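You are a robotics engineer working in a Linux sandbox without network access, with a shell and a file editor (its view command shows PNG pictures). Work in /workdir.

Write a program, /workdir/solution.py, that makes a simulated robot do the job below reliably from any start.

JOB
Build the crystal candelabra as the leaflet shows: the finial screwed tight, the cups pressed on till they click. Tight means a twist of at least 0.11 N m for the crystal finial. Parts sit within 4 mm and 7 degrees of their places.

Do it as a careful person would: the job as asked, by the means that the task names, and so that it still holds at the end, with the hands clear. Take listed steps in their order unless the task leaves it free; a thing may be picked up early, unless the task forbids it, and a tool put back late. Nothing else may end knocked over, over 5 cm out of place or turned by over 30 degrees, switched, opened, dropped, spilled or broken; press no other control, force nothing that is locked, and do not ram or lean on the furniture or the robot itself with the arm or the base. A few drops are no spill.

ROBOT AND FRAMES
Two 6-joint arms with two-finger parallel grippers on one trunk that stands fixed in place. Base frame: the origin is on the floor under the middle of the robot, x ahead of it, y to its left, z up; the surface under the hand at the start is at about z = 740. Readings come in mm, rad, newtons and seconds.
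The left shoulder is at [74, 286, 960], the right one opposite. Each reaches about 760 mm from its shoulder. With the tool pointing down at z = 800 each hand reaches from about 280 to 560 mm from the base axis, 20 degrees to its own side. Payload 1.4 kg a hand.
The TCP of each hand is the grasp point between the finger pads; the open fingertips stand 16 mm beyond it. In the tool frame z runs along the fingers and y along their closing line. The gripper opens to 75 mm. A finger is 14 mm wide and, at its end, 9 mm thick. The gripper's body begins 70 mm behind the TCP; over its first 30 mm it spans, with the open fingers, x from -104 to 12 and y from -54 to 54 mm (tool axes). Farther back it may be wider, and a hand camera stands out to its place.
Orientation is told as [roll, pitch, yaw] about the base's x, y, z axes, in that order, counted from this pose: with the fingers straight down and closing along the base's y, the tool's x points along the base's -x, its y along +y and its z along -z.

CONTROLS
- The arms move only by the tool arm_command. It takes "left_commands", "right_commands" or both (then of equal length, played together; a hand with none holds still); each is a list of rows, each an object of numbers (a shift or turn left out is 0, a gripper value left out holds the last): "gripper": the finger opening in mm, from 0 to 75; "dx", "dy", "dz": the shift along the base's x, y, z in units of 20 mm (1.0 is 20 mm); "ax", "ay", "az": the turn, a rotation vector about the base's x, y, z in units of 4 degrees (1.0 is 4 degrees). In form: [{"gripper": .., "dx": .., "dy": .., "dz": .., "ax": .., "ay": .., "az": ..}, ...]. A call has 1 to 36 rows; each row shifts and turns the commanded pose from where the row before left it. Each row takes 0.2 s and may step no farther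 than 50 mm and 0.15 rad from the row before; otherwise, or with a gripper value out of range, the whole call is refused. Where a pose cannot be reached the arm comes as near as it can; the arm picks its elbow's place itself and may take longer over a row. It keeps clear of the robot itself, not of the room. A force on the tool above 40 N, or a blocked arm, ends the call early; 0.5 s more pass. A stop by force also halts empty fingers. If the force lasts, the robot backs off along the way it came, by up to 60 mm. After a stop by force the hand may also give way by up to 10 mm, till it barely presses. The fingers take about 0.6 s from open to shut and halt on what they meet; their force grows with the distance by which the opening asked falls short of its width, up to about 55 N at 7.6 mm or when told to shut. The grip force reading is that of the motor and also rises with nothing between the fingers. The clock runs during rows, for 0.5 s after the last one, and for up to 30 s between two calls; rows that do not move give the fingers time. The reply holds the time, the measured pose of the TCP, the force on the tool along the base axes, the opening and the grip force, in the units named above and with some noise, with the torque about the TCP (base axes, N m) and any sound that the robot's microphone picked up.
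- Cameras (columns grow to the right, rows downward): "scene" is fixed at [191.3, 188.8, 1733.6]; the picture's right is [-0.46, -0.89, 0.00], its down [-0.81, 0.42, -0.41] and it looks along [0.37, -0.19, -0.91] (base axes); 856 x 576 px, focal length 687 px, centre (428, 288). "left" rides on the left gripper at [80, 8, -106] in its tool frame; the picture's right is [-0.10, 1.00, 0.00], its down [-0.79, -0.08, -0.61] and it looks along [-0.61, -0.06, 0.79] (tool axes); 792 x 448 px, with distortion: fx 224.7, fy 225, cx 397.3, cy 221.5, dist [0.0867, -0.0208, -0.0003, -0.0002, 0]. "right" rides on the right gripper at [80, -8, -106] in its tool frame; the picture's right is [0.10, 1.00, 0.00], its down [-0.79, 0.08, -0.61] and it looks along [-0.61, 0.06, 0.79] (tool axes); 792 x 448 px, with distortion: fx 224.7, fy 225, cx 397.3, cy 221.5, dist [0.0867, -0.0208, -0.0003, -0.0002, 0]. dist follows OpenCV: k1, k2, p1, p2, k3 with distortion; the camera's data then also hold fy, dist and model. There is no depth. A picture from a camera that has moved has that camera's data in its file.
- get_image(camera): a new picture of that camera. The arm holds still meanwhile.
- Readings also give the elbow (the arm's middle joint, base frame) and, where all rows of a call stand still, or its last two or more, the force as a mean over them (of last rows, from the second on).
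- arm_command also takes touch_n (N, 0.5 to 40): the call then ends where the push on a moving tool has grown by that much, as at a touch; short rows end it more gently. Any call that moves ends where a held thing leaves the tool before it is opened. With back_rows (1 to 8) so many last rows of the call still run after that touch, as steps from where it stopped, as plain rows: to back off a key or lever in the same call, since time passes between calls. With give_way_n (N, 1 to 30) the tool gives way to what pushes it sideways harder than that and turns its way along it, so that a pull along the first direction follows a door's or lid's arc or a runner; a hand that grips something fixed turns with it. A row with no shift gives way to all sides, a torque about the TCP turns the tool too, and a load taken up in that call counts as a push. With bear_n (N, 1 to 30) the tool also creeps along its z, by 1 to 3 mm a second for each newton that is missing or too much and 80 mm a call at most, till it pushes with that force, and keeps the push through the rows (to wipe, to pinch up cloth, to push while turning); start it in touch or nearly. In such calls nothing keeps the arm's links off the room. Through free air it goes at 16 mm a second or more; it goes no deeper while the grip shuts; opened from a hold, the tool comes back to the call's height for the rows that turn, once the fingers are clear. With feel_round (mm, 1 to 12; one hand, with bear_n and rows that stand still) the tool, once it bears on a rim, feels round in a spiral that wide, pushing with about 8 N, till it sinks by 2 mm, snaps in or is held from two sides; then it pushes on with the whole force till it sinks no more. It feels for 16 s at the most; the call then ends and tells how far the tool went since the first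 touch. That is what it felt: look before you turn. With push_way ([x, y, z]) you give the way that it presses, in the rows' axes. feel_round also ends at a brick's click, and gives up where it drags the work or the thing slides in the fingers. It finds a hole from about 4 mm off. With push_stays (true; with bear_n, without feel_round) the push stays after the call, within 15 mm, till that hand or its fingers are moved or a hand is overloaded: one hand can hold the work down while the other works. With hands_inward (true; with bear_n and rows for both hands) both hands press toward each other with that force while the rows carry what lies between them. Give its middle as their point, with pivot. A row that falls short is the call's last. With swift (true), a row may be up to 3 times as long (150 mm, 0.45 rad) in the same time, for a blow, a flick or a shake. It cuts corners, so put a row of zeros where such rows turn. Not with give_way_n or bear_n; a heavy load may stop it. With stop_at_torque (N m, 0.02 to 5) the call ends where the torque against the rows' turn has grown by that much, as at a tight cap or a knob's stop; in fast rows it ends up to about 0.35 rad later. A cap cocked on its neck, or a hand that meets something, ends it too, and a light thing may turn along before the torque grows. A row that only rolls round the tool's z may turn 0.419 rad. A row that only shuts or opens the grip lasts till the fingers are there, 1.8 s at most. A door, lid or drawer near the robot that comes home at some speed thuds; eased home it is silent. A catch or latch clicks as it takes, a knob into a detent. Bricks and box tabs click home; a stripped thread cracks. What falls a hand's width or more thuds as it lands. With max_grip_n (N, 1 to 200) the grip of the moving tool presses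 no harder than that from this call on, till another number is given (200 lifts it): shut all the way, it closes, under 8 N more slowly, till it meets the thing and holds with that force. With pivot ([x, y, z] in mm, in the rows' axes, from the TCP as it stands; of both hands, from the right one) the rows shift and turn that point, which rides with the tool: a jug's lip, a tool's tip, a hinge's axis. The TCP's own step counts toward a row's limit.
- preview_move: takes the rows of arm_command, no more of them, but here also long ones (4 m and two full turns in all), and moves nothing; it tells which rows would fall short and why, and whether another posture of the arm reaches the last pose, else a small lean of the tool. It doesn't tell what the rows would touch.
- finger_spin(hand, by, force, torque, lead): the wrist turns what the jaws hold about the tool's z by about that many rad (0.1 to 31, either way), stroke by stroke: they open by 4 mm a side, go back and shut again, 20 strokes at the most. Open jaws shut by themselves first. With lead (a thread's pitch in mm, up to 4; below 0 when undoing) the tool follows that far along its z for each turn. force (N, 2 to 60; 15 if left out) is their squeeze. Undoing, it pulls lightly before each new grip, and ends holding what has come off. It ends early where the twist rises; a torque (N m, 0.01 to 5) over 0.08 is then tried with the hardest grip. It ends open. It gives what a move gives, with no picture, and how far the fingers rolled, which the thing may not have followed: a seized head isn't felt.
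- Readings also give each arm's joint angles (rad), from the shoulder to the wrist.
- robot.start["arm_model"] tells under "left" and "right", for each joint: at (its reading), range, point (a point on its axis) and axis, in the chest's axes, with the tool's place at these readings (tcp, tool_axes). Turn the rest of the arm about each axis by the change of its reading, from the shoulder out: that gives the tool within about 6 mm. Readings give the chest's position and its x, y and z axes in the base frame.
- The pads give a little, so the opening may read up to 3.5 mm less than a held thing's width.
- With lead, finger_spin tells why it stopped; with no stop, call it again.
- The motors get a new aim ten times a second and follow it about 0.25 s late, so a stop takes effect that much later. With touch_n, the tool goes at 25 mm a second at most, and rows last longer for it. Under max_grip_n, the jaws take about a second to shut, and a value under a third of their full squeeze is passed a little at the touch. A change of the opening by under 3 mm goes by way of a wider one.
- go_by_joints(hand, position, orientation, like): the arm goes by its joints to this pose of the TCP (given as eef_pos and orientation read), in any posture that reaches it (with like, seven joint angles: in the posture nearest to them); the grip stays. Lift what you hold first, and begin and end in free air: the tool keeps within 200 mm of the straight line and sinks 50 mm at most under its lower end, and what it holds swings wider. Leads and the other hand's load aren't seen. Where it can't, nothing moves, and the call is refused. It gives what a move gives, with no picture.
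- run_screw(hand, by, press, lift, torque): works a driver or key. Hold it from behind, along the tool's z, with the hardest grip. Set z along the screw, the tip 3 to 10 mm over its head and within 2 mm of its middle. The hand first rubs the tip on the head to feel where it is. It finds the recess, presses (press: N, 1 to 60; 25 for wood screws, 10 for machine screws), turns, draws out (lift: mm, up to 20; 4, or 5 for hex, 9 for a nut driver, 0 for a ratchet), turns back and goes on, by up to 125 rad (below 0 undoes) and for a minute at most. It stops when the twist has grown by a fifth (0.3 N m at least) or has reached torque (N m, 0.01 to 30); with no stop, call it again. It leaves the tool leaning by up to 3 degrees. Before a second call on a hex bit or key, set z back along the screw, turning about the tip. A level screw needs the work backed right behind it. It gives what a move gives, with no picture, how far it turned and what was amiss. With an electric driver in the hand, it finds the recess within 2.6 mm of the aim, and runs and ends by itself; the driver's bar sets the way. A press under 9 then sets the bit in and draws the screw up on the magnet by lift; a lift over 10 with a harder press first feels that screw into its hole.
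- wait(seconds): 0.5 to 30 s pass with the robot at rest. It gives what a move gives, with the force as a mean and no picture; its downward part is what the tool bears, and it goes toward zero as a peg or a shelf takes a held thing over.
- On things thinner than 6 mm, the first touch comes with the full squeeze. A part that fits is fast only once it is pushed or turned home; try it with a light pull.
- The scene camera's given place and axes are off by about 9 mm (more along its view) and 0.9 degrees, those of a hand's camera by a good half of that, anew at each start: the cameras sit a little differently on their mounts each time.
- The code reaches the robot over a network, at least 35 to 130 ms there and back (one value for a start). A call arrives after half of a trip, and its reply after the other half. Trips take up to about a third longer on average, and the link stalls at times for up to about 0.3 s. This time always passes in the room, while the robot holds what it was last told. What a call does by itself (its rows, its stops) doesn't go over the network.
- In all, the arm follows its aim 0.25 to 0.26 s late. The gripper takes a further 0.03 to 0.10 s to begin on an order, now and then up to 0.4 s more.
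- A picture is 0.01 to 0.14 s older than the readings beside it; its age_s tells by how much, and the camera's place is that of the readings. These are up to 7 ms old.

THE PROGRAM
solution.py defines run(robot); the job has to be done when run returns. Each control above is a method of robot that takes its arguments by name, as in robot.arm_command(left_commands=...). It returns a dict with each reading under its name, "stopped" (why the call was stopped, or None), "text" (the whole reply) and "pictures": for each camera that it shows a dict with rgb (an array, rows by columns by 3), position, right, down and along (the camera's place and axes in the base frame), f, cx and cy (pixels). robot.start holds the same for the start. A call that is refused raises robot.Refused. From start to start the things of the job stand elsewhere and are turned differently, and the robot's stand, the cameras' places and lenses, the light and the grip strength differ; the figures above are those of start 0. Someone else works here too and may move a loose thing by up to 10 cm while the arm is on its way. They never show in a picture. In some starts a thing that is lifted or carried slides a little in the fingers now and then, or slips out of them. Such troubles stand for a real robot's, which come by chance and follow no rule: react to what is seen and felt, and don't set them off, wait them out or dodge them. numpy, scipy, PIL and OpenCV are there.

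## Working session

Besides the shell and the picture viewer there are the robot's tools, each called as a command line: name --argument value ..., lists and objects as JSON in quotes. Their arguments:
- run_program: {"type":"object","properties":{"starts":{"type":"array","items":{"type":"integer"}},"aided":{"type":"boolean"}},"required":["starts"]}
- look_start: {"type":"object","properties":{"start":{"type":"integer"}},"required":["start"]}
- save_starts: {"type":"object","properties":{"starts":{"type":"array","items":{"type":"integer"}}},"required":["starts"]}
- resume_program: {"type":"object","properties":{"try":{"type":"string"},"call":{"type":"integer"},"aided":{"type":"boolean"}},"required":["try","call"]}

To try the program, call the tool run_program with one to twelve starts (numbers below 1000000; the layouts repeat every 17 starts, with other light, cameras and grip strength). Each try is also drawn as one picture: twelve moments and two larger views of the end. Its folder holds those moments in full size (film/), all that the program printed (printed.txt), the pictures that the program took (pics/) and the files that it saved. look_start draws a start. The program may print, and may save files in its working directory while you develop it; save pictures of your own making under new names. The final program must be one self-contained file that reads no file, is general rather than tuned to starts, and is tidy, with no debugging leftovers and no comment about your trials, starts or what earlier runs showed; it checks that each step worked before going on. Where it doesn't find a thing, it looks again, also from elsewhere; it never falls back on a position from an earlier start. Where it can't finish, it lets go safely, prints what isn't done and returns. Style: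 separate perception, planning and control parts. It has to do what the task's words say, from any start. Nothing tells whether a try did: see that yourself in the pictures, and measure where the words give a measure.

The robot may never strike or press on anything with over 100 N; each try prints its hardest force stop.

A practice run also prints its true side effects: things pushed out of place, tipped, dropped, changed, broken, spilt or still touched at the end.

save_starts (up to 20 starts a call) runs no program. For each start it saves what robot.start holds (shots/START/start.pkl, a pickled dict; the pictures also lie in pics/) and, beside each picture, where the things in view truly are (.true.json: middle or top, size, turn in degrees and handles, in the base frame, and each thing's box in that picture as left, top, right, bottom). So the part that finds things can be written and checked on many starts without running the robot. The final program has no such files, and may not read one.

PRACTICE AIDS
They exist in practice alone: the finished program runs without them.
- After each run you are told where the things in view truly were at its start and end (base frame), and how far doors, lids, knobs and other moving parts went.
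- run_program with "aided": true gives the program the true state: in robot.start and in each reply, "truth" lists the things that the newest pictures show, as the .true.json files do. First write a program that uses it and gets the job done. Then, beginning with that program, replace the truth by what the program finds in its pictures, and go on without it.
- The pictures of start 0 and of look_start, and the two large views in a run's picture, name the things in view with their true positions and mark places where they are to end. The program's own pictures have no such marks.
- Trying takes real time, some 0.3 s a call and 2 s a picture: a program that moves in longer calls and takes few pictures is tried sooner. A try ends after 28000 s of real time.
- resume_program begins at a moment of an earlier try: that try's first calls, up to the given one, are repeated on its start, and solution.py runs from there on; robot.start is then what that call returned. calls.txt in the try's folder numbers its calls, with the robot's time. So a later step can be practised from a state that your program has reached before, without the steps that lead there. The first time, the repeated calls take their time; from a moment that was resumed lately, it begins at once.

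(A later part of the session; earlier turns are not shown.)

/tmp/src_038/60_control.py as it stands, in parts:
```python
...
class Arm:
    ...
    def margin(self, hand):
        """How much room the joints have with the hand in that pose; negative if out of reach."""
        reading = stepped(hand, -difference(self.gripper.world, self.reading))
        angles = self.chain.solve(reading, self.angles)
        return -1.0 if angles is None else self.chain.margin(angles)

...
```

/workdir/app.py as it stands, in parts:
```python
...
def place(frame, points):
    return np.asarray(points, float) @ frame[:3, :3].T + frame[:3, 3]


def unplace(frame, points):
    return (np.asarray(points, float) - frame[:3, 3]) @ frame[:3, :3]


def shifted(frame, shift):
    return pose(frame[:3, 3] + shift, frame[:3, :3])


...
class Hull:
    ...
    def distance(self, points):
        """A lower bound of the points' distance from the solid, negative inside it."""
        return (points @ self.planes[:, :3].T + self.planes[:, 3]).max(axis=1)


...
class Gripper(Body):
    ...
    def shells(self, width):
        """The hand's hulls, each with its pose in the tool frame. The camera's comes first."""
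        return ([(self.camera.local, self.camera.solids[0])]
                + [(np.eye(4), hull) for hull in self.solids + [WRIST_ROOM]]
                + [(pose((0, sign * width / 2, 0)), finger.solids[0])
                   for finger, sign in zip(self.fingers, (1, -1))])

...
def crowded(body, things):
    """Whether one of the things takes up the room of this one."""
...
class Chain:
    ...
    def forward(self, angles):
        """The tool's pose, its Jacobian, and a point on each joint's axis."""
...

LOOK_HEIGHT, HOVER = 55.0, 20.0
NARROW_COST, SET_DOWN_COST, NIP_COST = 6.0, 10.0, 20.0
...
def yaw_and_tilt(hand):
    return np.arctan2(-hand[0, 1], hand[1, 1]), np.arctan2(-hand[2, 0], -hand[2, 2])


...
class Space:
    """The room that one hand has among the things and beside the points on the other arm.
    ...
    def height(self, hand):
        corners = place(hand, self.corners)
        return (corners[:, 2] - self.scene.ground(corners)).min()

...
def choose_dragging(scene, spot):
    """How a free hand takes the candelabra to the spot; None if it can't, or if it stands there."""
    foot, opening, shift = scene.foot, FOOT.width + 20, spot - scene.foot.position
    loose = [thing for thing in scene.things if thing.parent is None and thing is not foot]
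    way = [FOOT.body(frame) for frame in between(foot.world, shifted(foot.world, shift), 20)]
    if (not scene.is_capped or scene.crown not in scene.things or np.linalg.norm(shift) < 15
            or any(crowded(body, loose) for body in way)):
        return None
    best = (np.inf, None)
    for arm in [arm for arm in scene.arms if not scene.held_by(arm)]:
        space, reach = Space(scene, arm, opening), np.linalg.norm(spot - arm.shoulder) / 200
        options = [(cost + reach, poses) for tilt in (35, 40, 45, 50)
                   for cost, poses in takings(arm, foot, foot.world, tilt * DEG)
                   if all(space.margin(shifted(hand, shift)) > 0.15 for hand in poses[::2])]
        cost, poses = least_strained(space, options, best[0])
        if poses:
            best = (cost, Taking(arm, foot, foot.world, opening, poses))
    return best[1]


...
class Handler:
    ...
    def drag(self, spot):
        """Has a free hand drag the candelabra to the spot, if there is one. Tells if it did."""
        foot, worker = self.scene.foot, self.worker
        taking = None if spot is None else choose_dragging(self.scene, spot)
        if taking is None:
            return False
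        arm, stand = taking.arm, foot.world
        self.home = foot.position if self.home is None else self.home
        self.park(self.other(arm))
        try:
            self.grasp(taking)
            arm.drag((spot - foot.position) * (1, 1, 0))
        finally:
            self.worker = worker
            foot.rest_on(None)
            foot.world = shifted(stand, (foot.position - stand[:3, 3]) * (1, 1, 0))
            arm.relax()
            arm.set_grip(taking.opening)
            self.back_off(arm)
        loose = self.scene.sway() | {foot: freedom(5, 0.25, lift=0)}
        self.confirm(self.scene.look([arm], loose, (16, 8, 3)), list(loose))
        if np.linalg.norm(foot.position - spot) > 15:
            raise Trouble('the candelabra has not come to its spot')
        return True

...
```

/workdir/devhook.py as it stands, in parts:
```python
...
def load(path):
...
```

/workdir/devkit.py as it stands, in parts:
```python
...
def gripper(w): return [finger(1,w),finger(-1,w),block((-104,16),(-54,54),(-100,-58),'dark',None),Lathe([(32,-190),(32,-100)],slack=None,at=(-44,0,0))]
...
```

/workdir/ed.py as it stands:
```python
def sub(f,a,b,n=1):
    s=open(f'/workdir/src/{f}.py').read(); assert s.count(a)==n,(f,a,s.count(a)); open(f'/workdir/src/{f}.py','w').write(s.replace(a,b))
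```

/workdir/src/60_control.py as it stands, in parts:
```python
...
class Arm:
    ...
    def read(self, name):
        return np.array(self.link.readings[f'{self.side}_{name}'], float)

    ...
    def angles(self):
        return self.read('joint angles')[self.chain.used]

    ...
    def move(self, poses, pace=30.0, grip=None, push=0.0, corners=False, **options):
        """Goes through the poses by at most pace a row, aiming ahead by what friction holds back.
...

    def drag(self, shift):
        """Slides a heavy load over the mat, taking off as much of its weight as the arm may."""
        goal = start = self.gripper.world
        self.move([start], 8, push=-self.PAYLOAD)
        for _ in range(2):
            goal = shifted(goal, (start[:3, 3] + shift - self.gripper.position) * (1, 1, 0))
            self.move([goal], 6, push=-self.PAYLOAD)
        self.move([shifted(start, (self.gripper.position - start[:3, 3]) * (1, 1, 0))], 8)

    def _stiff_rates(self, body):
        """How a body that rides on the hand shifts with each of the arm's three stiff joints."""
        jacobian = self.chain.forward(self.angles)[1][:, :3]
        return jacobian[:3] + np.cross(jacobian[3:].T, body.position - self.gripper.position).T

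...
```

```bash
cd /workdir; for s in 612 616 617; do echo "=== $s"; n=$(grep -n "does not get to its place" runs/044_start$s/dev.log | head -1 | cut -d: -f1); sed -n "$((n-32)),$((n+1))p" runs/044_start$s/dev.log | cut -c1-200; done
```

```text
=== 612
410 t851.8 l n2 d[-1.6  1.6  2.2 -0.  -0.1  0.1] at[495.3  -7.5 960. ] lag[ 1.3 -1.9  1.  -0.7  0.3  0. ] F[0.9, -0.5, -1.3] T[-0.01, -0.02, 0.0] w49.4 g0.1   ['stops so far: 2']
411 t852.7 l n2 d[-0.3  0.6 -5.1  0.3  0.6  0. ] at[495.5  -6.3 958.7] lag[ 1.8 -1.2  4.8 -0.9 -0.2  0. ] F[0.1, -1.1, 0.2] T[0.02, 0.04, 0.01] w49.4 g0.1   ['stops so far: 2']
412 t853.7 l n2 d[-1.3 -1.7 -3.6  0.2  0.4 -0.2] at[493.8  -7.9 957.6] lag[ 1.4 -1.1  7.3 -1.  -0.3  0.2] F[0.9, 0.1, 0.7] T[0.01, -0.04, -0.03] w49.4 g0.0   ['stops so far: 2']
413 t854.7 l n2 d[ 1.4 -0.7 -1.2  0.   0.  -0. ] at[494.2  -7.5 956.2] lag[ 0.4 -0.   7.1 -1.  -0.2  0.2] F[-1.4, 0.0, -0.2] T[0.01, -0.02, 0.01] w49.4 g0.2   ['stops so far: 2']
414 t855.7 l n2 d[ 0.9 -0.3 -2.1  0.1  0.1  0. ] at[496.   -8.2 953.1] lag[ 1.3 -0.4  6.1 -0.9 -0.1  0.3] F[-1.9, 0.3, -0.9] T[0.01, 0.0, -0.01] w49.4 g0.1   ['stops so far: 2']
415 t857.6 l n1 d[0. 0. 0. 0. 0. 0.] at[495.2  -8.  952.6] lag[ 0.5 -0.2  5.6 -0.9  0.4  0.3] F[-2.7, 1.2, 0.5] T[-0.09, -0.16, -0.01] w27.9 g31.3 {'max_grip_n': 40.0}  ['stops so far: 2']
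## convey left [  2.3 138.9  -0. ] [-83.   50.4]
416 t861.2 l n15 d[ 18.1 -22.2  92.  -11.2 -11.8  -3.4] at[499.2  -7.6 959. ] lag[-13.6  22.4 -79.9   9.4  11.7   4.1] F[5.5, -2.3, -12.3] T[0.06, -0.01, 0.04] w27.9 g31.5   ['stops so far: 2']
417 t867.4 l n28 d[ -4.  147.9 -24.8   3.3   2.7   1. ] at[499.  132.  954.6] lag[ -9.8  14.1 -59.6   6.3   8.8   2.5] F[0.4, -1.2, -13.8] T[0.03, -0.09, 0.02] w27.9 g31.8   ['stops so far: 2']
418 t868.4 l n2 d[ 5.1  2.9 -3.9  0.4  0.2  0.2] at[501.7 137.3 953.1] lag[-12.3  16.5 -57.1   6.9   9.    2.5] F[-3.2, -0.2, -14.0] T[0.02, -0.13, 0.0] w27.9 g31.5   ['stops so far: 2']
419 t871.2 l n11 d[-12.6  15.6 -64.5   7.7   9.7   2.6] at[500.  136.7 949.2] lag[-1.4  0.3  3.4 -0.2 -0.4 -0.5] F[-1.2, 0.2, 0.6] T[0.04, -0.19, -0.01] w27.9 g32.2   ['stops so far: 2']
## conveyed
420 t872.0 l n1 d[-1.4  0.3  3.4 -0.2 -0.4 -0.5] at[500.  136.9 949.7] lag[ 0.   0.2  0.5 -0.1 -0.1 -0. ] F[1.2, 0.0, 0.2] T[0.14, -0.02, 0.03] w27.9 g31.6   ['stops so far: 2']
421 t873.0 l n1 d[0. 0. 0. 0. 0. 0.] at[500.  136.8 950.7] lag[ 0.   0.1  1.5 -0.4  0.2  0.4] F[-1.0, -0.5, 0.1] T[0.0, 0.01, -0.01] w49.7 g0.0   ['stops so far: 2']
422 t874.9 l n6 d[-3.3 36.9 34.1 -0.3 -0.1  0.4] at[497.6 173.5 984.5] lag[ 0.9 -0.1  1.2 -0.7  0.4  0.5] F[4.0, 0.2, 1.2] T[0.0, 0.06, 0.04] w49.7 g0.0   ['stops so far: 2']
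  LOOK 63 cpu0.6 l q0.70/810 d[-0.3 -0.5 -0.6 -0.   0.2 -0.1]
     foot 0.85/2 moved[ 3.8 -2.1 -0.  -0.1 -0.1  0. ] +-[0.7 1.3 0.  0.2 0.2 0. ] at[498.5 130.4 744.9] lean0.2 [([500.0, 136.0, 838.0], -90.0, 0)]
     crown 0.73/362 moved[ 0.2 -0.  -0.2 -0.   0.   0. ] +-[0.2 0.4 0.2 0.2 0.2 0.1] at[498.6 130.  869.5] lean0.1 err[ 0.4  0.4 -0.7] true[500.0, 135.0, 895.0] tilt0 yaw-88.0
## CARRY True c 423 [496.  -8.] to [494. 129.] now [498. 130.] true [([496.0, -5.0, 838.0], -90.0, 0)] [([500.0, 136.0, 838.0], -90.0, 0)]
424 t887.2 l n17 d[  41.6 -259.  -149.5   12.8    6.3   32.4] at[541.2 -84.3 843.7] lag[ 2.9  1.1 10.  -0.7 -0.8  0.3] F[-7.0, 4.0, -1.2] T[0.0, -0.01, 0.0] w49.7 g0.1   ['stops so far: 2']
## pick candle cup [541.7 -85.1 744.9] lean 0 left [-50.4  35.5]
  LOOK 64 cpu1.2 l q0.72/656 d[ 0.1 -0.   0.7  0.1 -0.1  0.1]
     candle cup 0.65/101 moved[-0.3 -0.8 -0.   0.   0.   0. ] +-[0.2 0.3 0.  0.  0.  0. ] at[541.5 -85.9 744.9] lean0.0 err[3.3 0.5 0. ] true[540.0, -81.0, 764.0] tilt0 yaw-127.0
426 t890.6 l n7 d[ -1.2  -2.3 -52.5  -0.2  -0.2  -0. ] at[539.7 -88.2 792.5] lag[ 2.7 -0.5 11.2 -0.7 -0.9  0.2] F[2.0, -0.2, 0.6] T[0.02, 0.06, -0.02] w49.7 g0.1   ['stops so far: 2']
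427 t891.6 l n2 d[-3.4 -2.2 -3.   0.2  0.3 -0.4] at[538.6 -89.  790.4] lag[ 5.   0.8 12.1 -1.  -1.1  0.4] F[0.0, 1.5, 3.2] T[-0.29, -0.05, -0.17] w49.7 g0.0   ['stops so far: 2']
428 t892.6 l n2 d[-1.8 -0.9 -3.   0.2  0.2 -0.2] at[538.3 -89.3 790. ] lag[ 6.5  1.4 14.7 -1.2 -1.3  0.6] F[1.2, 1.4, 3.1] T[-0.21, 0.01, -0.08] w49.6 g0.0   ['stops so far: 2']
429 t893.6 l n2 d[-1.3 -0.4 -3.   0.2  0.2 -0.1] at[538.3 -89.5 790. ] lag[ 7.8  1.6 17.7 -1.5 -1.6  0.7] F[0.6, 2.2, 4.1] T[-0.34, 0.0, -0.14] w49.6 g0.1   ['stops so far: 2']
430 t894.6 l n2 d[-1.3 -0.2 -3.   0.2  0.2 -0.1] at[538.2 -89.5 789.7] lag[ 9.1  1.8 20.4 -1.6 -1.9  0.8] F[0.2, 2.1, 4.5] T[-0.29, 0.02, -0.13] w49.6 g0.0   ['stops so far: 2']
431 t895.6 l n2 d[-1.2 -0.2 -3.   0.2  0.2 -0.1] at[537.9 -89.5 789.2] lag[10.   1.9 22.9 -1.8 -2.   0.9] F[-5.7, 6.9, 4.0] T[-0.29, -0.02, -0.12] w49.6 g0.1   ['stops so far: 2']
432 t896.6 l n2 d[-0.6 -0.4 -2.4  0.1  0.1 -0.1] at[537.9 -89.6 789.4] lag[10.6  2.3 25.5 -1.8 -2.   0.9] F[-2.0, 5.0, 3.4] T[-0.27, 0.04, -0.07] w49.6 g0.0   ['stops so far: 2']
433 t897.6 l n2 d[-0.6 -0.3 -2.5  0.1  0.1 -0.1] at[538.  -89.7 789.3] lag[11.3  2.5 27.9 -1.9 -2.2  1. ] F[-3.1, 5.1, 4.8] T[-0.35, 0.02, -0.11] w49.6 g0.0   ['stops so far: 2']
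434 t898.6 l n2 d[-1.   0.  -3.   0.2  0.2 -0.1] at[538.1 -90.3 788.7] lag[12.4  1.9 30.3 -2.1 -2.   0.6] F[-3.1, 5.4, 5.5] T[-0.36, 0.04, -0.15] w49.6 g0.0   ['stops so far: 2']
## A step did not work: the left hand does not get to its place.
435 t899.7 l n0 d[0. 0. 0. 0. 0. 0.] at[538.1 -90.3 788.7] lag[12.4  1.9 30.3 -2.1 -2.   0.6] F[-2.8, 4.8, 5.6] T[-0.32, 0.03, -0.12] w49.6 g0.1 {'seconds': 0.5}  ['stops so far: 2']
=== 616
499 t955.0 r n15 d[-127.4 -386.7   52.6   -1.3   14.4    1. ] at[ 334.5 -321.4 1005.7] lag[ 0.3  2.2  2.1  0.1 -0.2  0.2] F[-1.7, 1.6, -1.3] T[-0.01, -0.04, -0.03] w41.1 g0.0   
500 t956.7 l n1 d[0. 0. 0. 0. 0. 0.] at[355.1 222.4 984.9] lag[-1.1  0.5 -1.3  0.1  0.2  0.1] F[-0.1, -0.4, -0.1] T[-0.01, -0.01, -0.02] w49.7 g0.0   
501 t959.2 l n9 d[ 141.5 -221.3    6.3   -2.4   -4.8    0.1] at[495.8   1.7 993.7] lag[-1.9  1.1  1.2 -0.2  0.1 -0.3] F[-3.4, 2.5, -1.2] T[-0.02, 0.0, 0.0] w49.7 g0.0   
## pick foot [498.4  -2.  746.8] lean 0 left [-46.8  40.5]
  LOOK 75 cpu0.8 l q0.65/822 d[ 0.2 -0.1  0.4  0.1 -0.1  0.1]
     foot 0.00/0 moved[-0.3  1.1  0.   0.   0.   0. ] +-[0.4 0.5 0.  0.  0.  0. ] at[498.   -0.9 746.8] lean0.1 [([494.0, -3.0, 838.0], -89.0, 0)]
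503 t962.2 l n7 d[ -2.4   3.3 -49.9   0.1   0.3  -0.1] at[493.8   4.5 943.2] lag[-1.5  0.6  0.6 -0.2  0.  -0.1] F[-0.4, 0.0, -0.1] T[0.01, 0.03, 0.03] w49.7 g0.1   
504 t963.3 l n2 d[ 3.9  0.6 -0.  -0.1 -0.2  0.3] at[496.6   3.9 944.1] lag[-2.5 -0.6  1.6 -0.2  0.2 -0.1] F[-1.8, 1.9, -0.9] T[-0.05, -0.02, -0.02] w49.7 g0.1   
505 t964.3 l n2 d[-1.6  2.4 -4.6  0.4  0.6  0.1] at[497.    5.2 941.3] lag[-0.5 -1.7  3.4 -0.3 -0.4 -0.1] F[0.2, 0.1, 0.0] T[0.05, 0.0, 0.05] w49.7 g0.1   
506 t965.3 l n2 d[-2.4 -0.9 -3.2  0.2  0.4 -0.2] at[495.3   5.3 938.8] lag[ 0.2 -0.8  4.1 -0.3 -0.3  0.1] F[0.5, -0.1, 1.3] T[0.03, -0.01, -0.01] w49.7 g0.0   
507 t967.3 l n1 d[0. 0. 0. 0. 0. 0.] at[494.2   5.8 937. ] lag[-0.9 -0.3  2.3 -0.2 -0.2  0.1] F[0.1, -0.1, -0.2] T[0.03, 0.0, -0.03] w28.8 g33.0 {'max_grip_n': 40.0}  
## convey left [ -2.3 134.1   0. ] [-46.3  39.5]
508 t970.7 l n14 d[ 27.7 -23.2  83.9  -9.4 -12.6  -0.7] at[494.2   4.3 940.1] lag[-28.6  21.5 -78.5   8.4  12.2   0.7] F[2.0, -2.0, -10.5] T[0.02, 0.06, -0.05] w28.8 g32.9   
509 t976.6 l n26 d[  1.3 139.7 -10.3   2.3  -0.7  -0.5] at[490.2 131.7 941. ] lag[-33.9   9.2 -67.2   4.4  13.5   0.7] F[0.3, -1.8, -12.0] T[0.0, 0.06, 0.04] w28.8 g32.5   
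510 t977.6 l n2 d[ 2.2  8.6 -5.5  0.7  1.2  0.4] at[491.  140.7 941. ] lag[-35.3   9.6 -61.7   4.2  12.9   0.4] F[-1.3, -0.4, -13.5] T[-0.06, 0.03, 0.0] w28.8 g32.6   
511 t980.7 l n12 d[-35.1   8.4 -62.5   5.2  11.5   1.4] at[485.8 138.8 937.4] lag[-5.4 -0.7 -2.9  0.5  1.3 -0.9] F[-1.6, 0.1, 0.5] T[0.22, -0.26, -0.01] w28.7 g32.7   
## conveyed
512 t981.5 l n1 d[-5.4 -0.7 -2.9  0.5  1.3 -0.9] at[485.3 138.4 937.5] lag[-0.5 -0.4  0.1  0.1 -0.1 -0.2] F[2.0, -1.4, 0.4] T[0.13, -0.1, 0.06] w28.7 g32.4   
513 t983.0 l n1 d[0. 0. 0. 0. 0. 0.] at[485.2 137.7 937.4] lag[-0.6 -1.1  0.   0.1  0.  -0.2] F[-0.9, 0.2, -0.8] T[0.0, 0.01, -0.01] w49.9 g0.1   
514 t984.9 l n6 d[-20.1  20.6  39.6  -0.1  -0.1  -0.2] at[466.  159.1 973.9] lag[ 0.3 -0.3 -3.1 -0.1  0.6  0.4] F[-0.2, -0.3, -0.5] T[-0.02, -0.01, 0.04] w49.9 g0.1   
  LOOK 76 cpu0.7 l q0.68/1071 d[-0.4 -0.1  0.4 -0.1 -0.1  0.1]
     LOW cup@573,138:0.44/73
     foot 0.85/24 moved[ 1.9 -1.9  0.  -0.  -0.1 -0. ] +-[0.4 0.8 0.  0.1 0.2 0. ] at[489.1 134.8 746.8] lean0.1 [([486.0, 133.0, 838.0], -90.0, 0)]
     crown 0.73/355 moved[ 0.2  0.2 -0.1 -0.1 -0.1 -0.7] +-[0.2 0.2 0.2 0.1 0.1 0.1] at[489.  134.5 871. ] lean0.3 err[-0.2  0.6 -1. ] true[486.0, 132.0, 895.0] tilt0 yaw-88.0
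## CARRY True c 515 [498.  -2.] to [496. 133.] now [489. 135.] true [([494.0, -3.0, 838.0], -89.0, 0)] [([486.0, 133.0, 838.0], -90.0, 0)]
516 t993.1 l n17 d[  63.  -231.7 -160.6    1.6   -1.5    8.3] at[528.4 -73.5 821.2] lag[-0.3 -1.3  4.8 -0.1 -0.1  0.2] F[-4.6, 3.9, 0.1] T[-0.03, 0.01, 0.0] w49.9 g0.0   
## pick candle cup [531.2 -81.2 746.8] lean 0 left [-38.8  39.5]
  LOOK 77 cpu1.3 l q0.67/521 d[ 0.1  0.8  0.8  0.3 -0.2 -0. ]
     candle cup 0.55/106 moved[-0.6 -0.3  0.   0.   0.   0. ] +-[0.3 0.3 0.  0.  0.  0. ] at[530.6 -81.4 746.8] lean0.0 err[ 0.5 -0.3  0. ] true[527.0, -83.0, 764.0] tilt0 yaw-139.0
518 t996.8 l n7 d[ -1.9  -1.8 -53.1  -0.2  -0.2   0. ] at[534.  -79.5 792. ] lag[ 7.2 -5.5 28.7 -1.8 -1.6  0.1] F[-2.6, 2.4, 4.4] T[-0.2, -0.03, -0.1] w49.9 g0.0   
519 t998.0 l n2 d[-6.2  1.1  3.   0.3  0.4 -0.3] at[527.3 -74.2 782.2] lag[ 6.7 -1.3 15.9 -1.4 -1.2  0.5] F[2.2, -1.7, 0.1] T[0.02, 0.03, 0.02] w49.9 g0.1   
520 t999.0 l n2 d[-0.  -2.8 -4.8  0.1  0.1 -0.2] at[521.7 -74.1 767.4] lag[ 1.2  1.7  5.9 -0.2  0.1  0.4] F[-1.7, 3.1, 1.3] T[-0.31, -0.13, -0.08] w49.9 g0.0   
## A step did not work: the left hand does not get to its place.
## Stopping: practice time is up.
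=== 617
260 t565.5 l n6 d[ -1.9   2.4 -45.6  -0.    0.   -0.2] at[492.1  -5.1 956.2] lag[-1.   2.4 -2.5  0.2  0.6  0.1] F[1.9, -1.1, 0.7] T[0.02, 0.02, -0.02] w49.7 g0.0   
261 t566.5 l n2 d[ 1.7 -3.  -5.2  0.2  0.3 -0.2] at[493.4  -7.2 955.8] lag[-1.3  3.2  2.4 -0.1  0.1  0.3] F[-1.4, 0.3, -0.2] T[0.01, 0.0, 0.0] w49.7 g0.1   
262 t567.4 l n2 d[-1.8  0.7 -4.8  0.4  0.6 -0. ] at[492.7  -7.5 952.4] lag[-0.2  2.2  3.8 -0.3 -0.3  0.3] F[1.8, -0.2, 0.9] T[0.01, 0.05, 0.0] w49.7 g0.2   
263 t568.4 l n2 d[-0.8  0.8 -3.6  0.3  0.4  0. ] at[491.8  -6.2 946.4] lag[-0.3  2.7  1.3  0.   0.1  0.3] F[-1.5, 1.0, -0.6] T[-0.01, -0.05, 0.0] w49.7 g0.1   
264 t569.3 l n2 d[ 2.2  0.6  7.1 -0.5 -0.8  0.2] at[493.4  -6.  948.9] lag[-1.   2.4 -3.3  0.2  0.7  0.1] F[-3.1, 0.7, -1.4] T[-0.02, -0.01, -0.01] w49.7 g0.1   
265 t571.2 l n1 d[0. 0. 0. 0. 0. 0.] at[493.2  -6.5 949.1] lag[-1.2  1.9 -3.1  0.   0.4  0.1] F[1.2, 0.4, -0.1] T[-0.02, 0.06, 0.01] w28.8 g34.2 {'max_grip_n': 40.0}  
## convey left [ -1.5 113.8   0. ] [-46.6  34.8]
266 t574.4 l n13 d[ 26.3 -19.9  80.6  -9.3 -12.2  -0.6] at[494.3  -7.1 953. ] lag[-26.4  21.2 -79.8   8.7  11.9   0.8] F[1.9, -1.5, -11.6] T[-0.01, 0.01, -0.03] w28.8 g34.5   
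267 t579.5 l n23 d[  5.1 121.5 -10.3   2.9  -1.4  -0. ] at[495.3 104.4 952.8] lag[-30.5  11.2 -69.7   5.1  12.8   0.7] F[1.2, -1.3, -11.6] T[-0.01, 0.02, 0.02] w28.8 g34.5   
268 t580.5 l n2 d[-1.7  7.2 -6.9  0.9  1.3  0.3] at[496.2 108.7 952.2] lag[-28.    8.2 -63.4   4.2  11.5   0.3] F[1.1, -2.3, -10.4] T[-0.01, 0.03, 0.05] w28.8 g34.4   
269 t583.5 l n12 d[-29.    7.2 -69.8   6.1  13.    1.1] at[494.9 105.5 947.6] lag[-0.2 -2.2  1.8 -0.5 -1.  -0.7] F[-2.2, -0.2, 0.6] T[0.04, -0.18, -0.05] w28.7 g34.4   
## conveyed
270 t584.2 l n1 d[-0.2 -2.2  1.8 -0.5 -1.  -0.7] at[494.7 105.2 948. ] lag[-0.2 -0.3  0.4 -0.1 -0.3 -0. ] F[2.1, -0.1, 0.3] T[0.02, 0.21, -0.04] w28.7 g34.6   
271 t585.3 l n1 d[0. 0. 0. 0. 0. 0.] at[493.4 106.1 947.4] lag[-1.5  0.6 -0.2 -0.1 -0.1 -0.1] F[4.0, -1.1, 0.5] T[-0.01, 0.04, -0.02] w49.8 g0.1   
272 t587.3 l n6 d[-19.   21.6  41.5  -0.2  -0.4  -0.1] at[474.6 129.2 985.1] lag[-1.3  2.1 -4.   0.1  0.7  0.2] F[3.2, -1.1, 0.9] T[0.03, 0.03, 0.0] w49.8 g0.1   
  LOOK 41 cpu0.7 l q0.69/1024 d[-0.9  1.4 -0.1  0.  -0.2  0.2]
     foot 0.85/32 moved[-2.2  1.2 -0.  -0.2 -0.1 -0. ] +-[0.4 0.6 0.  0.1 0.1 0. ] at[491.9 111.6 747.4] lean0.3 [([496.0, 105.0, 838.0], -91.0, 0)]
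     crown 0.75/475 moved[-0.  -0.2 -0.1 -0.   0.1 -0.6] +-[0.2 0.2 0.2 0.2 0.1 0.1] at[490.9 111.9 871.8] lean0.3 err[-0.7  0.1 -0.8] true[496.0, 105.0, 895.0] tilt0 yaw-88.0
## CARRY True c 273 [495.  -1.] to [492. 114.] now [492. 112.] true [([495.0, -5.0, 838.0], -90.0, 0)] [([496.0, 105.0, 838.0], -91.0, 0)]
## NIP pink crystal drop [493. -94.] lean 84 r [-16.  45.] roll 0 skew 5
274 t593.9 r n1 d[0. 0. 0. 0. 0. 0.] at[ 331.6 -326.7 1009.9] lag[-1.3  0.5 -0.9 -0.1  0.4  0.8] F[-0.9, 0.1, -2.2] T[-0.01, 0.01, -0.01] w29.2 g0.1   
275 t598.0 r n14 d[ 131.1  244.7 -202.9    3.3  -18.7  -35.7] at[460.9 -82.7 809.3] lag[-3.1 -0.2  1.4 -0.   0.3  1. ] F[-0.9, -0.5, 0.7] T[-0.01, 0.0, -0.04] w29.2 g0.1   
## pick pink crystal drop [493.1 -93.8 750.3] lean 84 right [-14.6  44.8]
276 t599.5 l n1 d[-1.8  2.4 -5.2  0.1  1.   0.3] at[472.4 130.4 982.1] lag[-1.7  0.9 -1.8  0.   0.1  0.1] F[1.5, 0.4, 0.7] T[0.0, 0.01, -0.02] w75.2 g0.0   
  LOOK 42 cpu1.8 l q0.73/822 d[-0.7  0.8 -0.1 -0.  -0.1 -0.1] r q0.58/1015 d[-0.3 -0.2 -0.5  0.1  0.1  0.2]
     pink crystal drop 0.72/16 0.67/55 moved[-0.2 -0.4  0.   0.   0.   1.3] +-[0.9 0.4 0.  0.  0.  0.5] at[492.9 -94.2 750.3] lean84.0 err[ 5.7 -1.1 -0.2] true[528.0, -106.0, 755.0] tilt84 yaw-102.0
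279 t603.6 r n7 d[ 38.1 -12.8 -32.1  -0.3  -0.4   1.2] at[498.5 -94.2 778. ] lag[-3.6  1.1  2.2 -0.1  0.2  0.8] F[-2.2, -0.2, 0.9] T[0.0, -0.14, -0.04] w29.2 g0.2   
280 t604.6 r n2 d[ 0.4 -1.5 -3.  -0.2  0.3 -0.2] at[500.5 -93.7 778. ] lag[-2.   3.1  5.2  0.1 -0.   0.9] F[-2.4, -0.2, 1.0] T[-0.05, -0.06, -0.02] w28.9 g0.1   
281 t605.6 r n2 d[-3.2 -3.2 -4.4 -0.4  0.6 -0.1] at[500.7 -93.9 777.6] lag[ 1.5  6.1  9.2  0.4 -0.9  1. ] F[-3.0, -0.4, 2.6] T[-0.12, -0.12, -0.03] w28.9 g0.0   
282 t606.5 r n2 d[-2.3 -2.2 -3.5 -0.3  0.5 -0.1] at[500.8 -94.1 777.3] lag[ 3.9  8.1 12.4  0.6 -1.4  1.1] F[-2.9, 0.4, 4.8] T[-0.17, -0.14, -0.05] w28.9 g0.0   
283 t607.5 r n2 d[-1.9 -1.7 -3.  -0.3  0.4 -0.1] at[500.9 -94.1 777. ] lag[ 5.9  9.8 15.1  0.9 -1.9  1.2] F[-2.9, 1.1, 5.5] T[-0.21, -0.24, -0.06] w28.9 g0.1   
284 t608.5 r n2 d[-2.  -1.7 -3.  -0.3  0.4 -0. ] at[500.9 -94.1 776.8] lag[ 7.9 11.5 17.9  1.1 -2.5  1.2] F[-3.9, 1.5, 6.7] T[-0.22, -0.21, -0.05] w28.9 g0.1   
## A step did not work: the right hand does not get to its place.
285 t609.6 l n0 d[0. 0. 0. 0. 0. 0.] at[472.3 130.7 981.9] lag[-1.8  1.2 -2.   0.   0.1  0.1] F[1.1, -0.6, 0.1] T[0.01, 0.03, -0.03] w75.2 g0.0 {'seconds': 0.5}  
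```

```bash
cd /workdir; for s in 613 614 615 617; do echo "=== $s"; n=$(grep -n "## convey " runs/044_start$s/dev.log | head -1 | cut -d: -f1); tail -n +$((n-8)) runs/044_start$s/dev.log | grep "^##" | cut -c1-170; done; grep -n "crown is not seen" -B14 runs/044_start613/dev.log | cut -c1-200
```

```text
=== 613
## convey left [  0.9 132.4   0. ] [-46.   39.7]
## conveyed
## A step did not work: the crown is not seen where it was.
## stock [] [('crown', [498.0, 136.0, 870.0], 0)]
## pick candle cup [516.1 -80.4 746.6] lean 0 left [-39.7  35.7]
## pick foot [498.2 135.3 746.6] lean 0 right [56.5 50. ]
## convey right [   1.3 -133.4   -0. ] [56.9 50. ]
## A step did not work: the right hand stopped: stopped in row 18 (right hand): the arm was blocked; the commanded pose is now the measured one.
## pick foot [501.1 136.3 746.6] lean 0 right [20.6 50.7]
## convey right [  -0.1 -131.5   -0. ] [20.6 50.2]
## A step did not work: the right hand stopped: stopped in row 19 (right hand): the arm was blocked; the commanded pose is now the measured one.
## stock [] []
## pick foot [500.3 135.7 746.6] lean 0 right [80.5 50.4]
## convey right [   4.8 -135.7   -0. ] [80.4 49.6]
## conveyed
## CARRY True c 479 [500. 136.] to [501.   2.] now [501.  -2.] true [([493.0, 131.0, 838.0], -137.0, 0)] [([496.0, -8.0, 838.0], -136.0, 0)]
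## enter
## entered [ 1.7  0.5 -5.8]
## cup l t36 c503 974s in8
## Stopping: practice time is up.
## Not done: candle cup, candle cup, candle cup, white taper candle, white taper candle, white taper candle, white taper candle
## checkpoint end call 507 t 984.0 real 2377
=== 614
## convey left [ -1.9 200.2  -0. ] [-47.3  39.6]
## conveyed
## CARRY True c 252 [497. -10.] to [495. 191.] now [492. 191.] true [([490.0, -17.0, 838.0], -90.0, 0)] [([486.0, 183.0, 838.0], -90.0, 0)]
## pick pink crystal drop [ 537.5 -154.3  759.6] lean 0 left [-55.3  60.3]
## pick foot [492.2 190.6 747.4] lean 0 right [49.2 51.1]
## convey right [   1.2 -198.    -0. ] [49.2 49.4]
## A step did not work: the right hand stopped: stopped in row 19 (right hand): the arm was blocked; the commanded pose is now the measured one.
## pick foot [495.1 187.7 747.4] lean 0 right [24.2 51.5]
## convey right [   3.4 -196.6   -0. ] [24.3 49.9]
## A step did not work: the right hand stopped: stopped in row 19 (right hand): the arm was blocked; the commanded pose is now the measured one.
## pick foot [492.5 187.4 747.4] lean 0 right [60.  51.1]
## convey right [   9.9 -201.4   -0. ] [60.3 49.5]
## conveyed
## CARRY True c 297 [492. 187.] to [497. -10.] now [495. -13.] true [([485.0, 182.0, 838.0], -89.0, 0)] [([489.0, -20.0, 838.0], -89.0, 0)]
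## enter
## entered [-1.5 -0.3 -6.2]
## drop l t60 c318 636s in6
## pick pink crystal drop [ 537.7 -209.5  759.6] lean 0 right [-1.2 36.8]
## enter
## entered [-0.5 -0.8 -4.6]
## drop r t35 c349 682s in3
## pick pink crystal drop [ 538.1 -264.6  759.5] lean 0 right [ 4.2 36. ]
## enter
## entered [ 0.3  0.5 -4.5]
## drop r t36 c379 725s in6
## pick pink crystal drop [ 538.6 -319.6  759.5] lean 0 right [21.6 36.3]
## enter
## entered [-0.8 -1.2 -7.4]
## drop r t35 c410 768s in5
## FORCED DRAG candle cup
## pick foot [495.5 -13.5 747.4] lean 0 left [-0.1 50.4]
## convey left [ -1.7 118.2   0. ] [ 0.1 49.7]
## conveyed
## CARRY True c 425 [496. -14.] to [495. 104.] now [492. 106.] true [([489.0, -20.0, 838.0], -89.0, 0)] [([484.0, 99.0, 838.0], -90.0, 0)]
## pick candle cup [ 457.3 -155.1  747.4] lean 0 left [-60.7  35.9]
## pick foot [491.9 105.7 747.4] lean 0 right [54.8 45.1]
## convey right [   7. -116.    0.] [55.1 44.6]
## conveyed
## CARRY True c 460 [492. 106.] to [497. -10.] now [492. -11.] true [([484.0, 99.0, 838.0], -90.0, 0)] [([486.0, -18.0, 838.0], -89.0, 0)]
## set down candle cup held at 36
## stock [] [('cup', [385.0, 287.0, 747.0], 0)]
## pick candle cup [385.4 287.  747.4] lean 0 left [34.1 45.5]
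## enter
## entered [-0.2 -0.6 -5.3]
## cup l t46 c508 999s in6
## Stopping: practice time is up.
## Not done: candle cup, candle cup, candle cup, white taper candle, white taper candle, white taper candle, white taper candle
## checkpoint end call 512 t 1009.1 real 2341
=== 615
## pick foot [482.2   1.6 747.3] lean 0 left [-47.3  34.7]
## convey left [  0.1 125.7  -0. ] [-47.1  34.7]
## conveyed
## CARRY True c 503 [482.   2.] to [482. 126.] now [481. 124.] true [([484.0, 7.0, 838.0], -107.0, 0)] [([483.0, 130.0, 838.0], -108.0, 0)]
## pick candle cup [522.2 -89.  747.3] lean 0 right [-47.   34.7]
## pick foot [480.7 124.1 747.3] lean 0 left [-46.3  35.2]
## convey left [   2.  -118.2    0. ] [-46.8  34.7]
## conveyed
## CARRY True c 533 [481. 124.] to [482.   2.] now [480.   7.] true [([483.0, 130.0, 838.0], -108.0, 0)] [([482.0, 16.0, 838.0], -108.0, 0)]
## enter
## entered [-0.4  0.3 -4.4]
## cup r t37 c560 1023s in12
## Stopping: practice time is up.
## Not done: white taper candle, white taper candle, white taper candle, white taper candle
## checkpoint end call 563 t 1031.6 real 2443
=== 617
## convey left [ -1.5 113.8   0. ] [-46.6  34.8]
## conveyed
## CARRY True c 273 [495.  -1.] to [492. 114.] now [492. 112.] true [([495.0, -5.0, 838.0], -90.0, 0)] [([496.0, 105.0, 838.0], -91.0, 0)]
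## NIP pink crystal drop [493. -94.] lean 84 r [-16.  45.] roll 0 skew 5
## pick pink crystal drop [493.1 -93.8 750.3] lean 84 right [-14.6  44.8]
## A step did not work: the right hand does not get to its place.
## pick pink crystal drop [ 538.9 -200.   759.5] lean 0 left [-58.1  60.2]
## pick foot [491.9 111.6 747.4] lean 0 right [55.9 49.7]
## convey right [   1.1 -110.5   -0. ] [56.1 49.3]
## A step did not work: the right hand stopped: stopped in row 19 (right hand): the arm was blocked; the commanded pose is now the measured one.
## pick foot [493.4 108.2 747.4] lean 0 right [ 7.  51.2]
## convey right [   3.  -106.5   -0. ] [ 7.3 50.4]
## A step did not work: the right hand stopped: stopped in row 17 (right hand): the arm was blocked; the commanded pose is now the measured one.
## stock [] []
## pick foot [492.9 108.  747.4] lean 0 right [79.2 51.7]
## convey right [   6.8 -111.8   -0. ] [79.2 50.4]
## A step did not work: the right hand stopped: stopped in row 18 (right hand): the arm was blocked; the commanded pose is now the measured one.
## set down pink crystal drop held at 60
## stock [] [('drop', [336.0, 296.0, 750.0], 84)]
## pick pink crystal drop [336.  296.2 750.3] lean 84 left [  0.9 -13.3]
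## pick foot [494.8 114.6 747.4] lean 1 right [32.  46.3]
## convey right [  -3.  -112.2   -0. ] [31.6 45. ]
## A step did not work: the right hand stopped: stopped in row 19 (right hand): the arm was blocked; the commanded pose is now the measured one.
## pick foot [497.9 110.4 747.4] lean 1 right [-5.  51.1]
## convey right [  -1.3 -110.6   -0. ] [-4.7 50.5]
## A step did not work: the right hand stopped: stopped in row 21 (right hand): the arm was blocked; the commanded pose is now the measured one.
## Stopping: practice time is up.
## set down pink crystal drop held at 70
## Not done: pink crystal drop, pink crystal drop, pink crystal drop, pink crystal drop, candle cup, candle cup, candle cup, candle cup, white taper candle, white taper c
## checkpoint end call 414 t 921.1 real 2189
532-393 t739.8 l n1 d[0. 0. 0. 0. 0. 0.] at[500.7   2.9 935.2] lag[-0.1 -1.   2.8 -0.1 -0.2 -0.1] F[1.1, -0.6, 1.0] T[0.0, 0.05, -0.01] w29.2 g34.6 {'max_grip_n': 40.0}  
533-## convey left [  0.9 132.4   0. ] [-46.   39.7]
534-394 t743.1 l n14 d[ 29.6 -23.3  86.3  -9.  -13.   -0.7] at[501.    0.8 937.6] lag[-29.4  20.1 -81.1   8.5  12.7   0.4] F[-2.7, 1.2, -14.2] T[-0.05, -0.07, 0.03] w29.2 g34.1   
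535-395 t748.9 l n26 d[  1.6 139.  -10.8   2.2  -0.3  -0.6] at[498.2 126.5 938.6] lag[-33.8   6.8 -69.3   4.5  13.7   0.4] F[0.7, -1.3, -11.4] T[0.0, 0.06, 0.02] w29.2 g34.1   
536-396 t750.5 l n5 d[-2.1 11.3 -4.1  0.7  1.1  0.4] at[498.7 136.8 938.3] lag[-31.1   5.9 -65.5   3.8  12.7   0.3] F[0.0, -1.3, -10.9] T[-0.02, 0.04, -0.02] w29.2 g33.8   
537-397 t753.5 l n12 d[-31.9   5.1 -69.6   5.2  12.8   1.2] at[494.4 133.1 935.6] lag[-3.5 -2.9  1.4  0.1  0.2 -1.3] F[-5.9, 1.0, 0.1] T[0.03, -0.38, -0.08] w29.2 g34.0   
538-## conveyed
539-398 t754.3 l n1 d[-3.5 -2.9  1.4  0.1  0.2 -1.3] at[494.3 133.2 935.8] lag[-0.1  0.1  0.2 -0.  -0.  -0.2] F[-2.1, 0.8, 0.4] T[-0.01, -0.24, 0.0] w29.2 g34.0   
540-399 t755.3 l n1 d[0. 0. 0. 0. 0. 0.] at[494.2 132.9 935.6] lag[-0.2 -0.2  0.  -0.  -0.  -0.3] F[-1.1, 1.1, 0.3] T[0.01, 0.01, -0.02] w48.9 g0.0   
541-400 t757.2 l n6 d[-21.9  21.9  36.8  -0.2   0.3  -0.3] at[474.  154.7 969. ] lag[ 1.5 -0.3 -3.4  0.   0.2  0.2] F[0.0, -0.7, -0.6] T[-0.01, 0.01, 0.0] w48.9 g0.0   
542-  LOOK 61 cpu0.8 l q0.43/1039 d[-0.2 -0.1  0.3  0.2  0.   0.2]
543-     LOW crown@499,136:0.22/423 drop@453,177:0.14/57 drop@540,184:0.15/43 drop@459,91:0.17/49
544-     foot 0.83/25 moved[ 0.  -0.2 -0.   0.1  0.1  0. ] +-[0.4 0.7 0.  0.1 0.2 0. ] at[498.3 135.8 746.6] lean0.1 [([492.0, 130.0, 838.0], -137.0, 0)]
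545-     crown 0.23/423 moved[ 0.2 -0.5  0.5  0.6  0.3  2.6] +-[0.2 0.3 0.2 0.2 0.2 0.1] at[498.6 135.5 871.5] lean0.8 err[ 0.6 -0.6 -0.4] true[492.0, 130.0, 895.0] tilt0 yaw-135.0
546:## A step did not work: the crown is not seen where it was.
```

```bash
cd /workdir; cat > /tmp/e3.py <<'EOF'
from ed import sub
s=open('/workdir/src/60_control.py').read()
a=s.index("    def drag(self, shift):"); b=s.index("    def _stiff_rates")
s=s[:a]+'''    def drag(self, shift):
        """Slides a heavy load over the mat, taking off as much of its weight as the arm may."""
        start = self.gripper.world
        self.move([start, shifted(start, shift)], 6, push=-self.PAYLOAD, corners=True)
        self.move([shifted(start, (self.gripper.position - start[:3, 3]) * (1, 1, 0))], 8)

'''+s[b:]
open('/workdir/src/60_control.py','w').write(s)
sub('70_job',"if np.linalg.norm(foot.position - spot) > 15:","if np.linalg.norm(foot.position - spot) > NEAR_ENOUGH:")
sub('50_plan',"""    if (not scene.is_capped or scene.crown not in scene.things or np.linalg.norm(shift) < 15
            or any(crowded(body, loose) for body in way)):""","""    if (not scene.is_capped or scene.crown not in scene.things
            or np.linalg.norm(shift) < NEAR_ENOUGH or any(crowded(body, loose) for body in way)):""")
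sub('50_plan',"LOOK_HEIGHT, HOVER = 55.0, 20.0","LOOK_HEIGHT, HOVER, NEAR_ENOUGH = 55.0, 20.0, 20.0")
EOF
PYTHONPATH=/workdir python3 /tmp/e3.py; python3 build.py; export OMP_NUM_THREADS=1 OPENBLAS_NUM_THREADS=1; cat > t54.py <<'EOF'
from devhook import *
for f in glob.glob('runs/044_start612/state_434_trouble.pkl')+glob.glob('runs/044_start616/state_520_trouble.pkl')+glob.glob('runs/044_start617/state_284_trouble.pkl'):
    b=load(f); arm=b.worker; sc=b.scene; hand=arm.gripper.world
    if '616' in f: hand=shifted(hand,np.array([12,-5,25.]))
    print(f,arm.side,hand[:3,3],np.degrees(yaw_and_tilt(hand)),'level',sc.level,'rack',sc.rack.position,'q',arm.angles.round(2),'margin',arm.chain.margin(arm.angles))
    names=['cam','body','back','bracket','wrist','f+','f-']
    rows=[]
    for t in sc.things:
        P=unplace(hand,place(t.world,t.kind.skin))
        for n,(fr,h) in zip(names,arm.gripper.shells(arm.width)):
            d=h.distance(unplace(fr,P)); rows.append((round(d.min(),1),n,t.name,place(hand,P[d.argmin()]).round()))
    for r in sorted(rows,key=lambda r:r[0])[:5]: print('   ',r)
    print('    height',Space(sc,arm).height(hand)); j=arm.chain.forward(arm.angles)[2]; print('    joints',np.round(j).tolist())
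EOF
ls runs/044_start61[267]/*trouble*; python3 t54.py
```

```text
runs/044_start612/state_393_trouble.pkl
runs/044_start612/state_405_trouble.pkl
runs/044_start612/state_434_trouble.pkl
runs/044_start617/state_284_trouble.pkl
runs/044_start617/state_306_trouble.pkl
runs/044_start617/state_323_trouble.pkl
runs/044_start617/state_352_trouble.pkl
runs/044_start617/state_393_trouble.pkl
runs/044_start612/state_434_trouble.pkl left [541.1 -84.7 776.1] [-50.9  35.6] level 744.9290668745432 rack [ 539.2 -236.9  744.9] q [ 0.7  1.1  0.9  0.4  1.4 -0.2] margin 0.589
    (np.float64(6.1), 'f-', 'rack', array([ 522., -131.,  815.]))
    (np.float64(9.8), 'f-', 'candle cup', array([530., -94., 777.]))
    (np.float64(10.7), 'f+', 'candle cup', array([553., -77., 756.]))
    (np.float64(14.5), 'wrist', 'crown', array([503.,  28., 896.]))
    (np.float64(20.9), 'cam', 'pink crystal drop', array([457.,  84., 843.]))
    height 13.908816567185568
    joints [[60.0, 300.0, 919.0], [76.0, 288.0, 960.0], [265.0, 141.0, 1071.0], [457.0, -9.0, 1004.0], [518.0, -56.0, 970.0], [507.0, -54.0, 919.0]]
runs/044_start617/state_284_trouble.pkl right [501.9 -93.  770.9] [-13.5  45.6] level 747.3530510489892 rack [ 539.9 -227.5  747.4] q [ 0.6  0.7  1.9 -0.1  2.1  0.6] margin 1.00169
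    (np.float64(8.0), 'f-', 'pink crystal drop', array([ 509., -101.,  754.]))
    (np.float64(10.0), 'f-', 'rack', array([ 522., -122.,  764.]))
    (np.float64(11.8), 'f+', 'pink crystal drop', array([522., -95., 755.]))
    (np.float64(14.0), 'f-', 'candle cup', array([ 462., -133.,  779.]))
    (np.float64(24.2), 'body', 'candle cup', array([ 443., -147.,  779.]))
    height 7.329964987104745
    joints [[60.0, -300.0, 919.0], [77.0, -289.0, 960.0], [223.0, -196.0, 1159.0], [374.0, -100.0, 982.0], [439.0, -59.0, 947.0], [437.0, -81.0, 899.0]]
```

View /workdir/runs/044_start612/looks/064.jpg

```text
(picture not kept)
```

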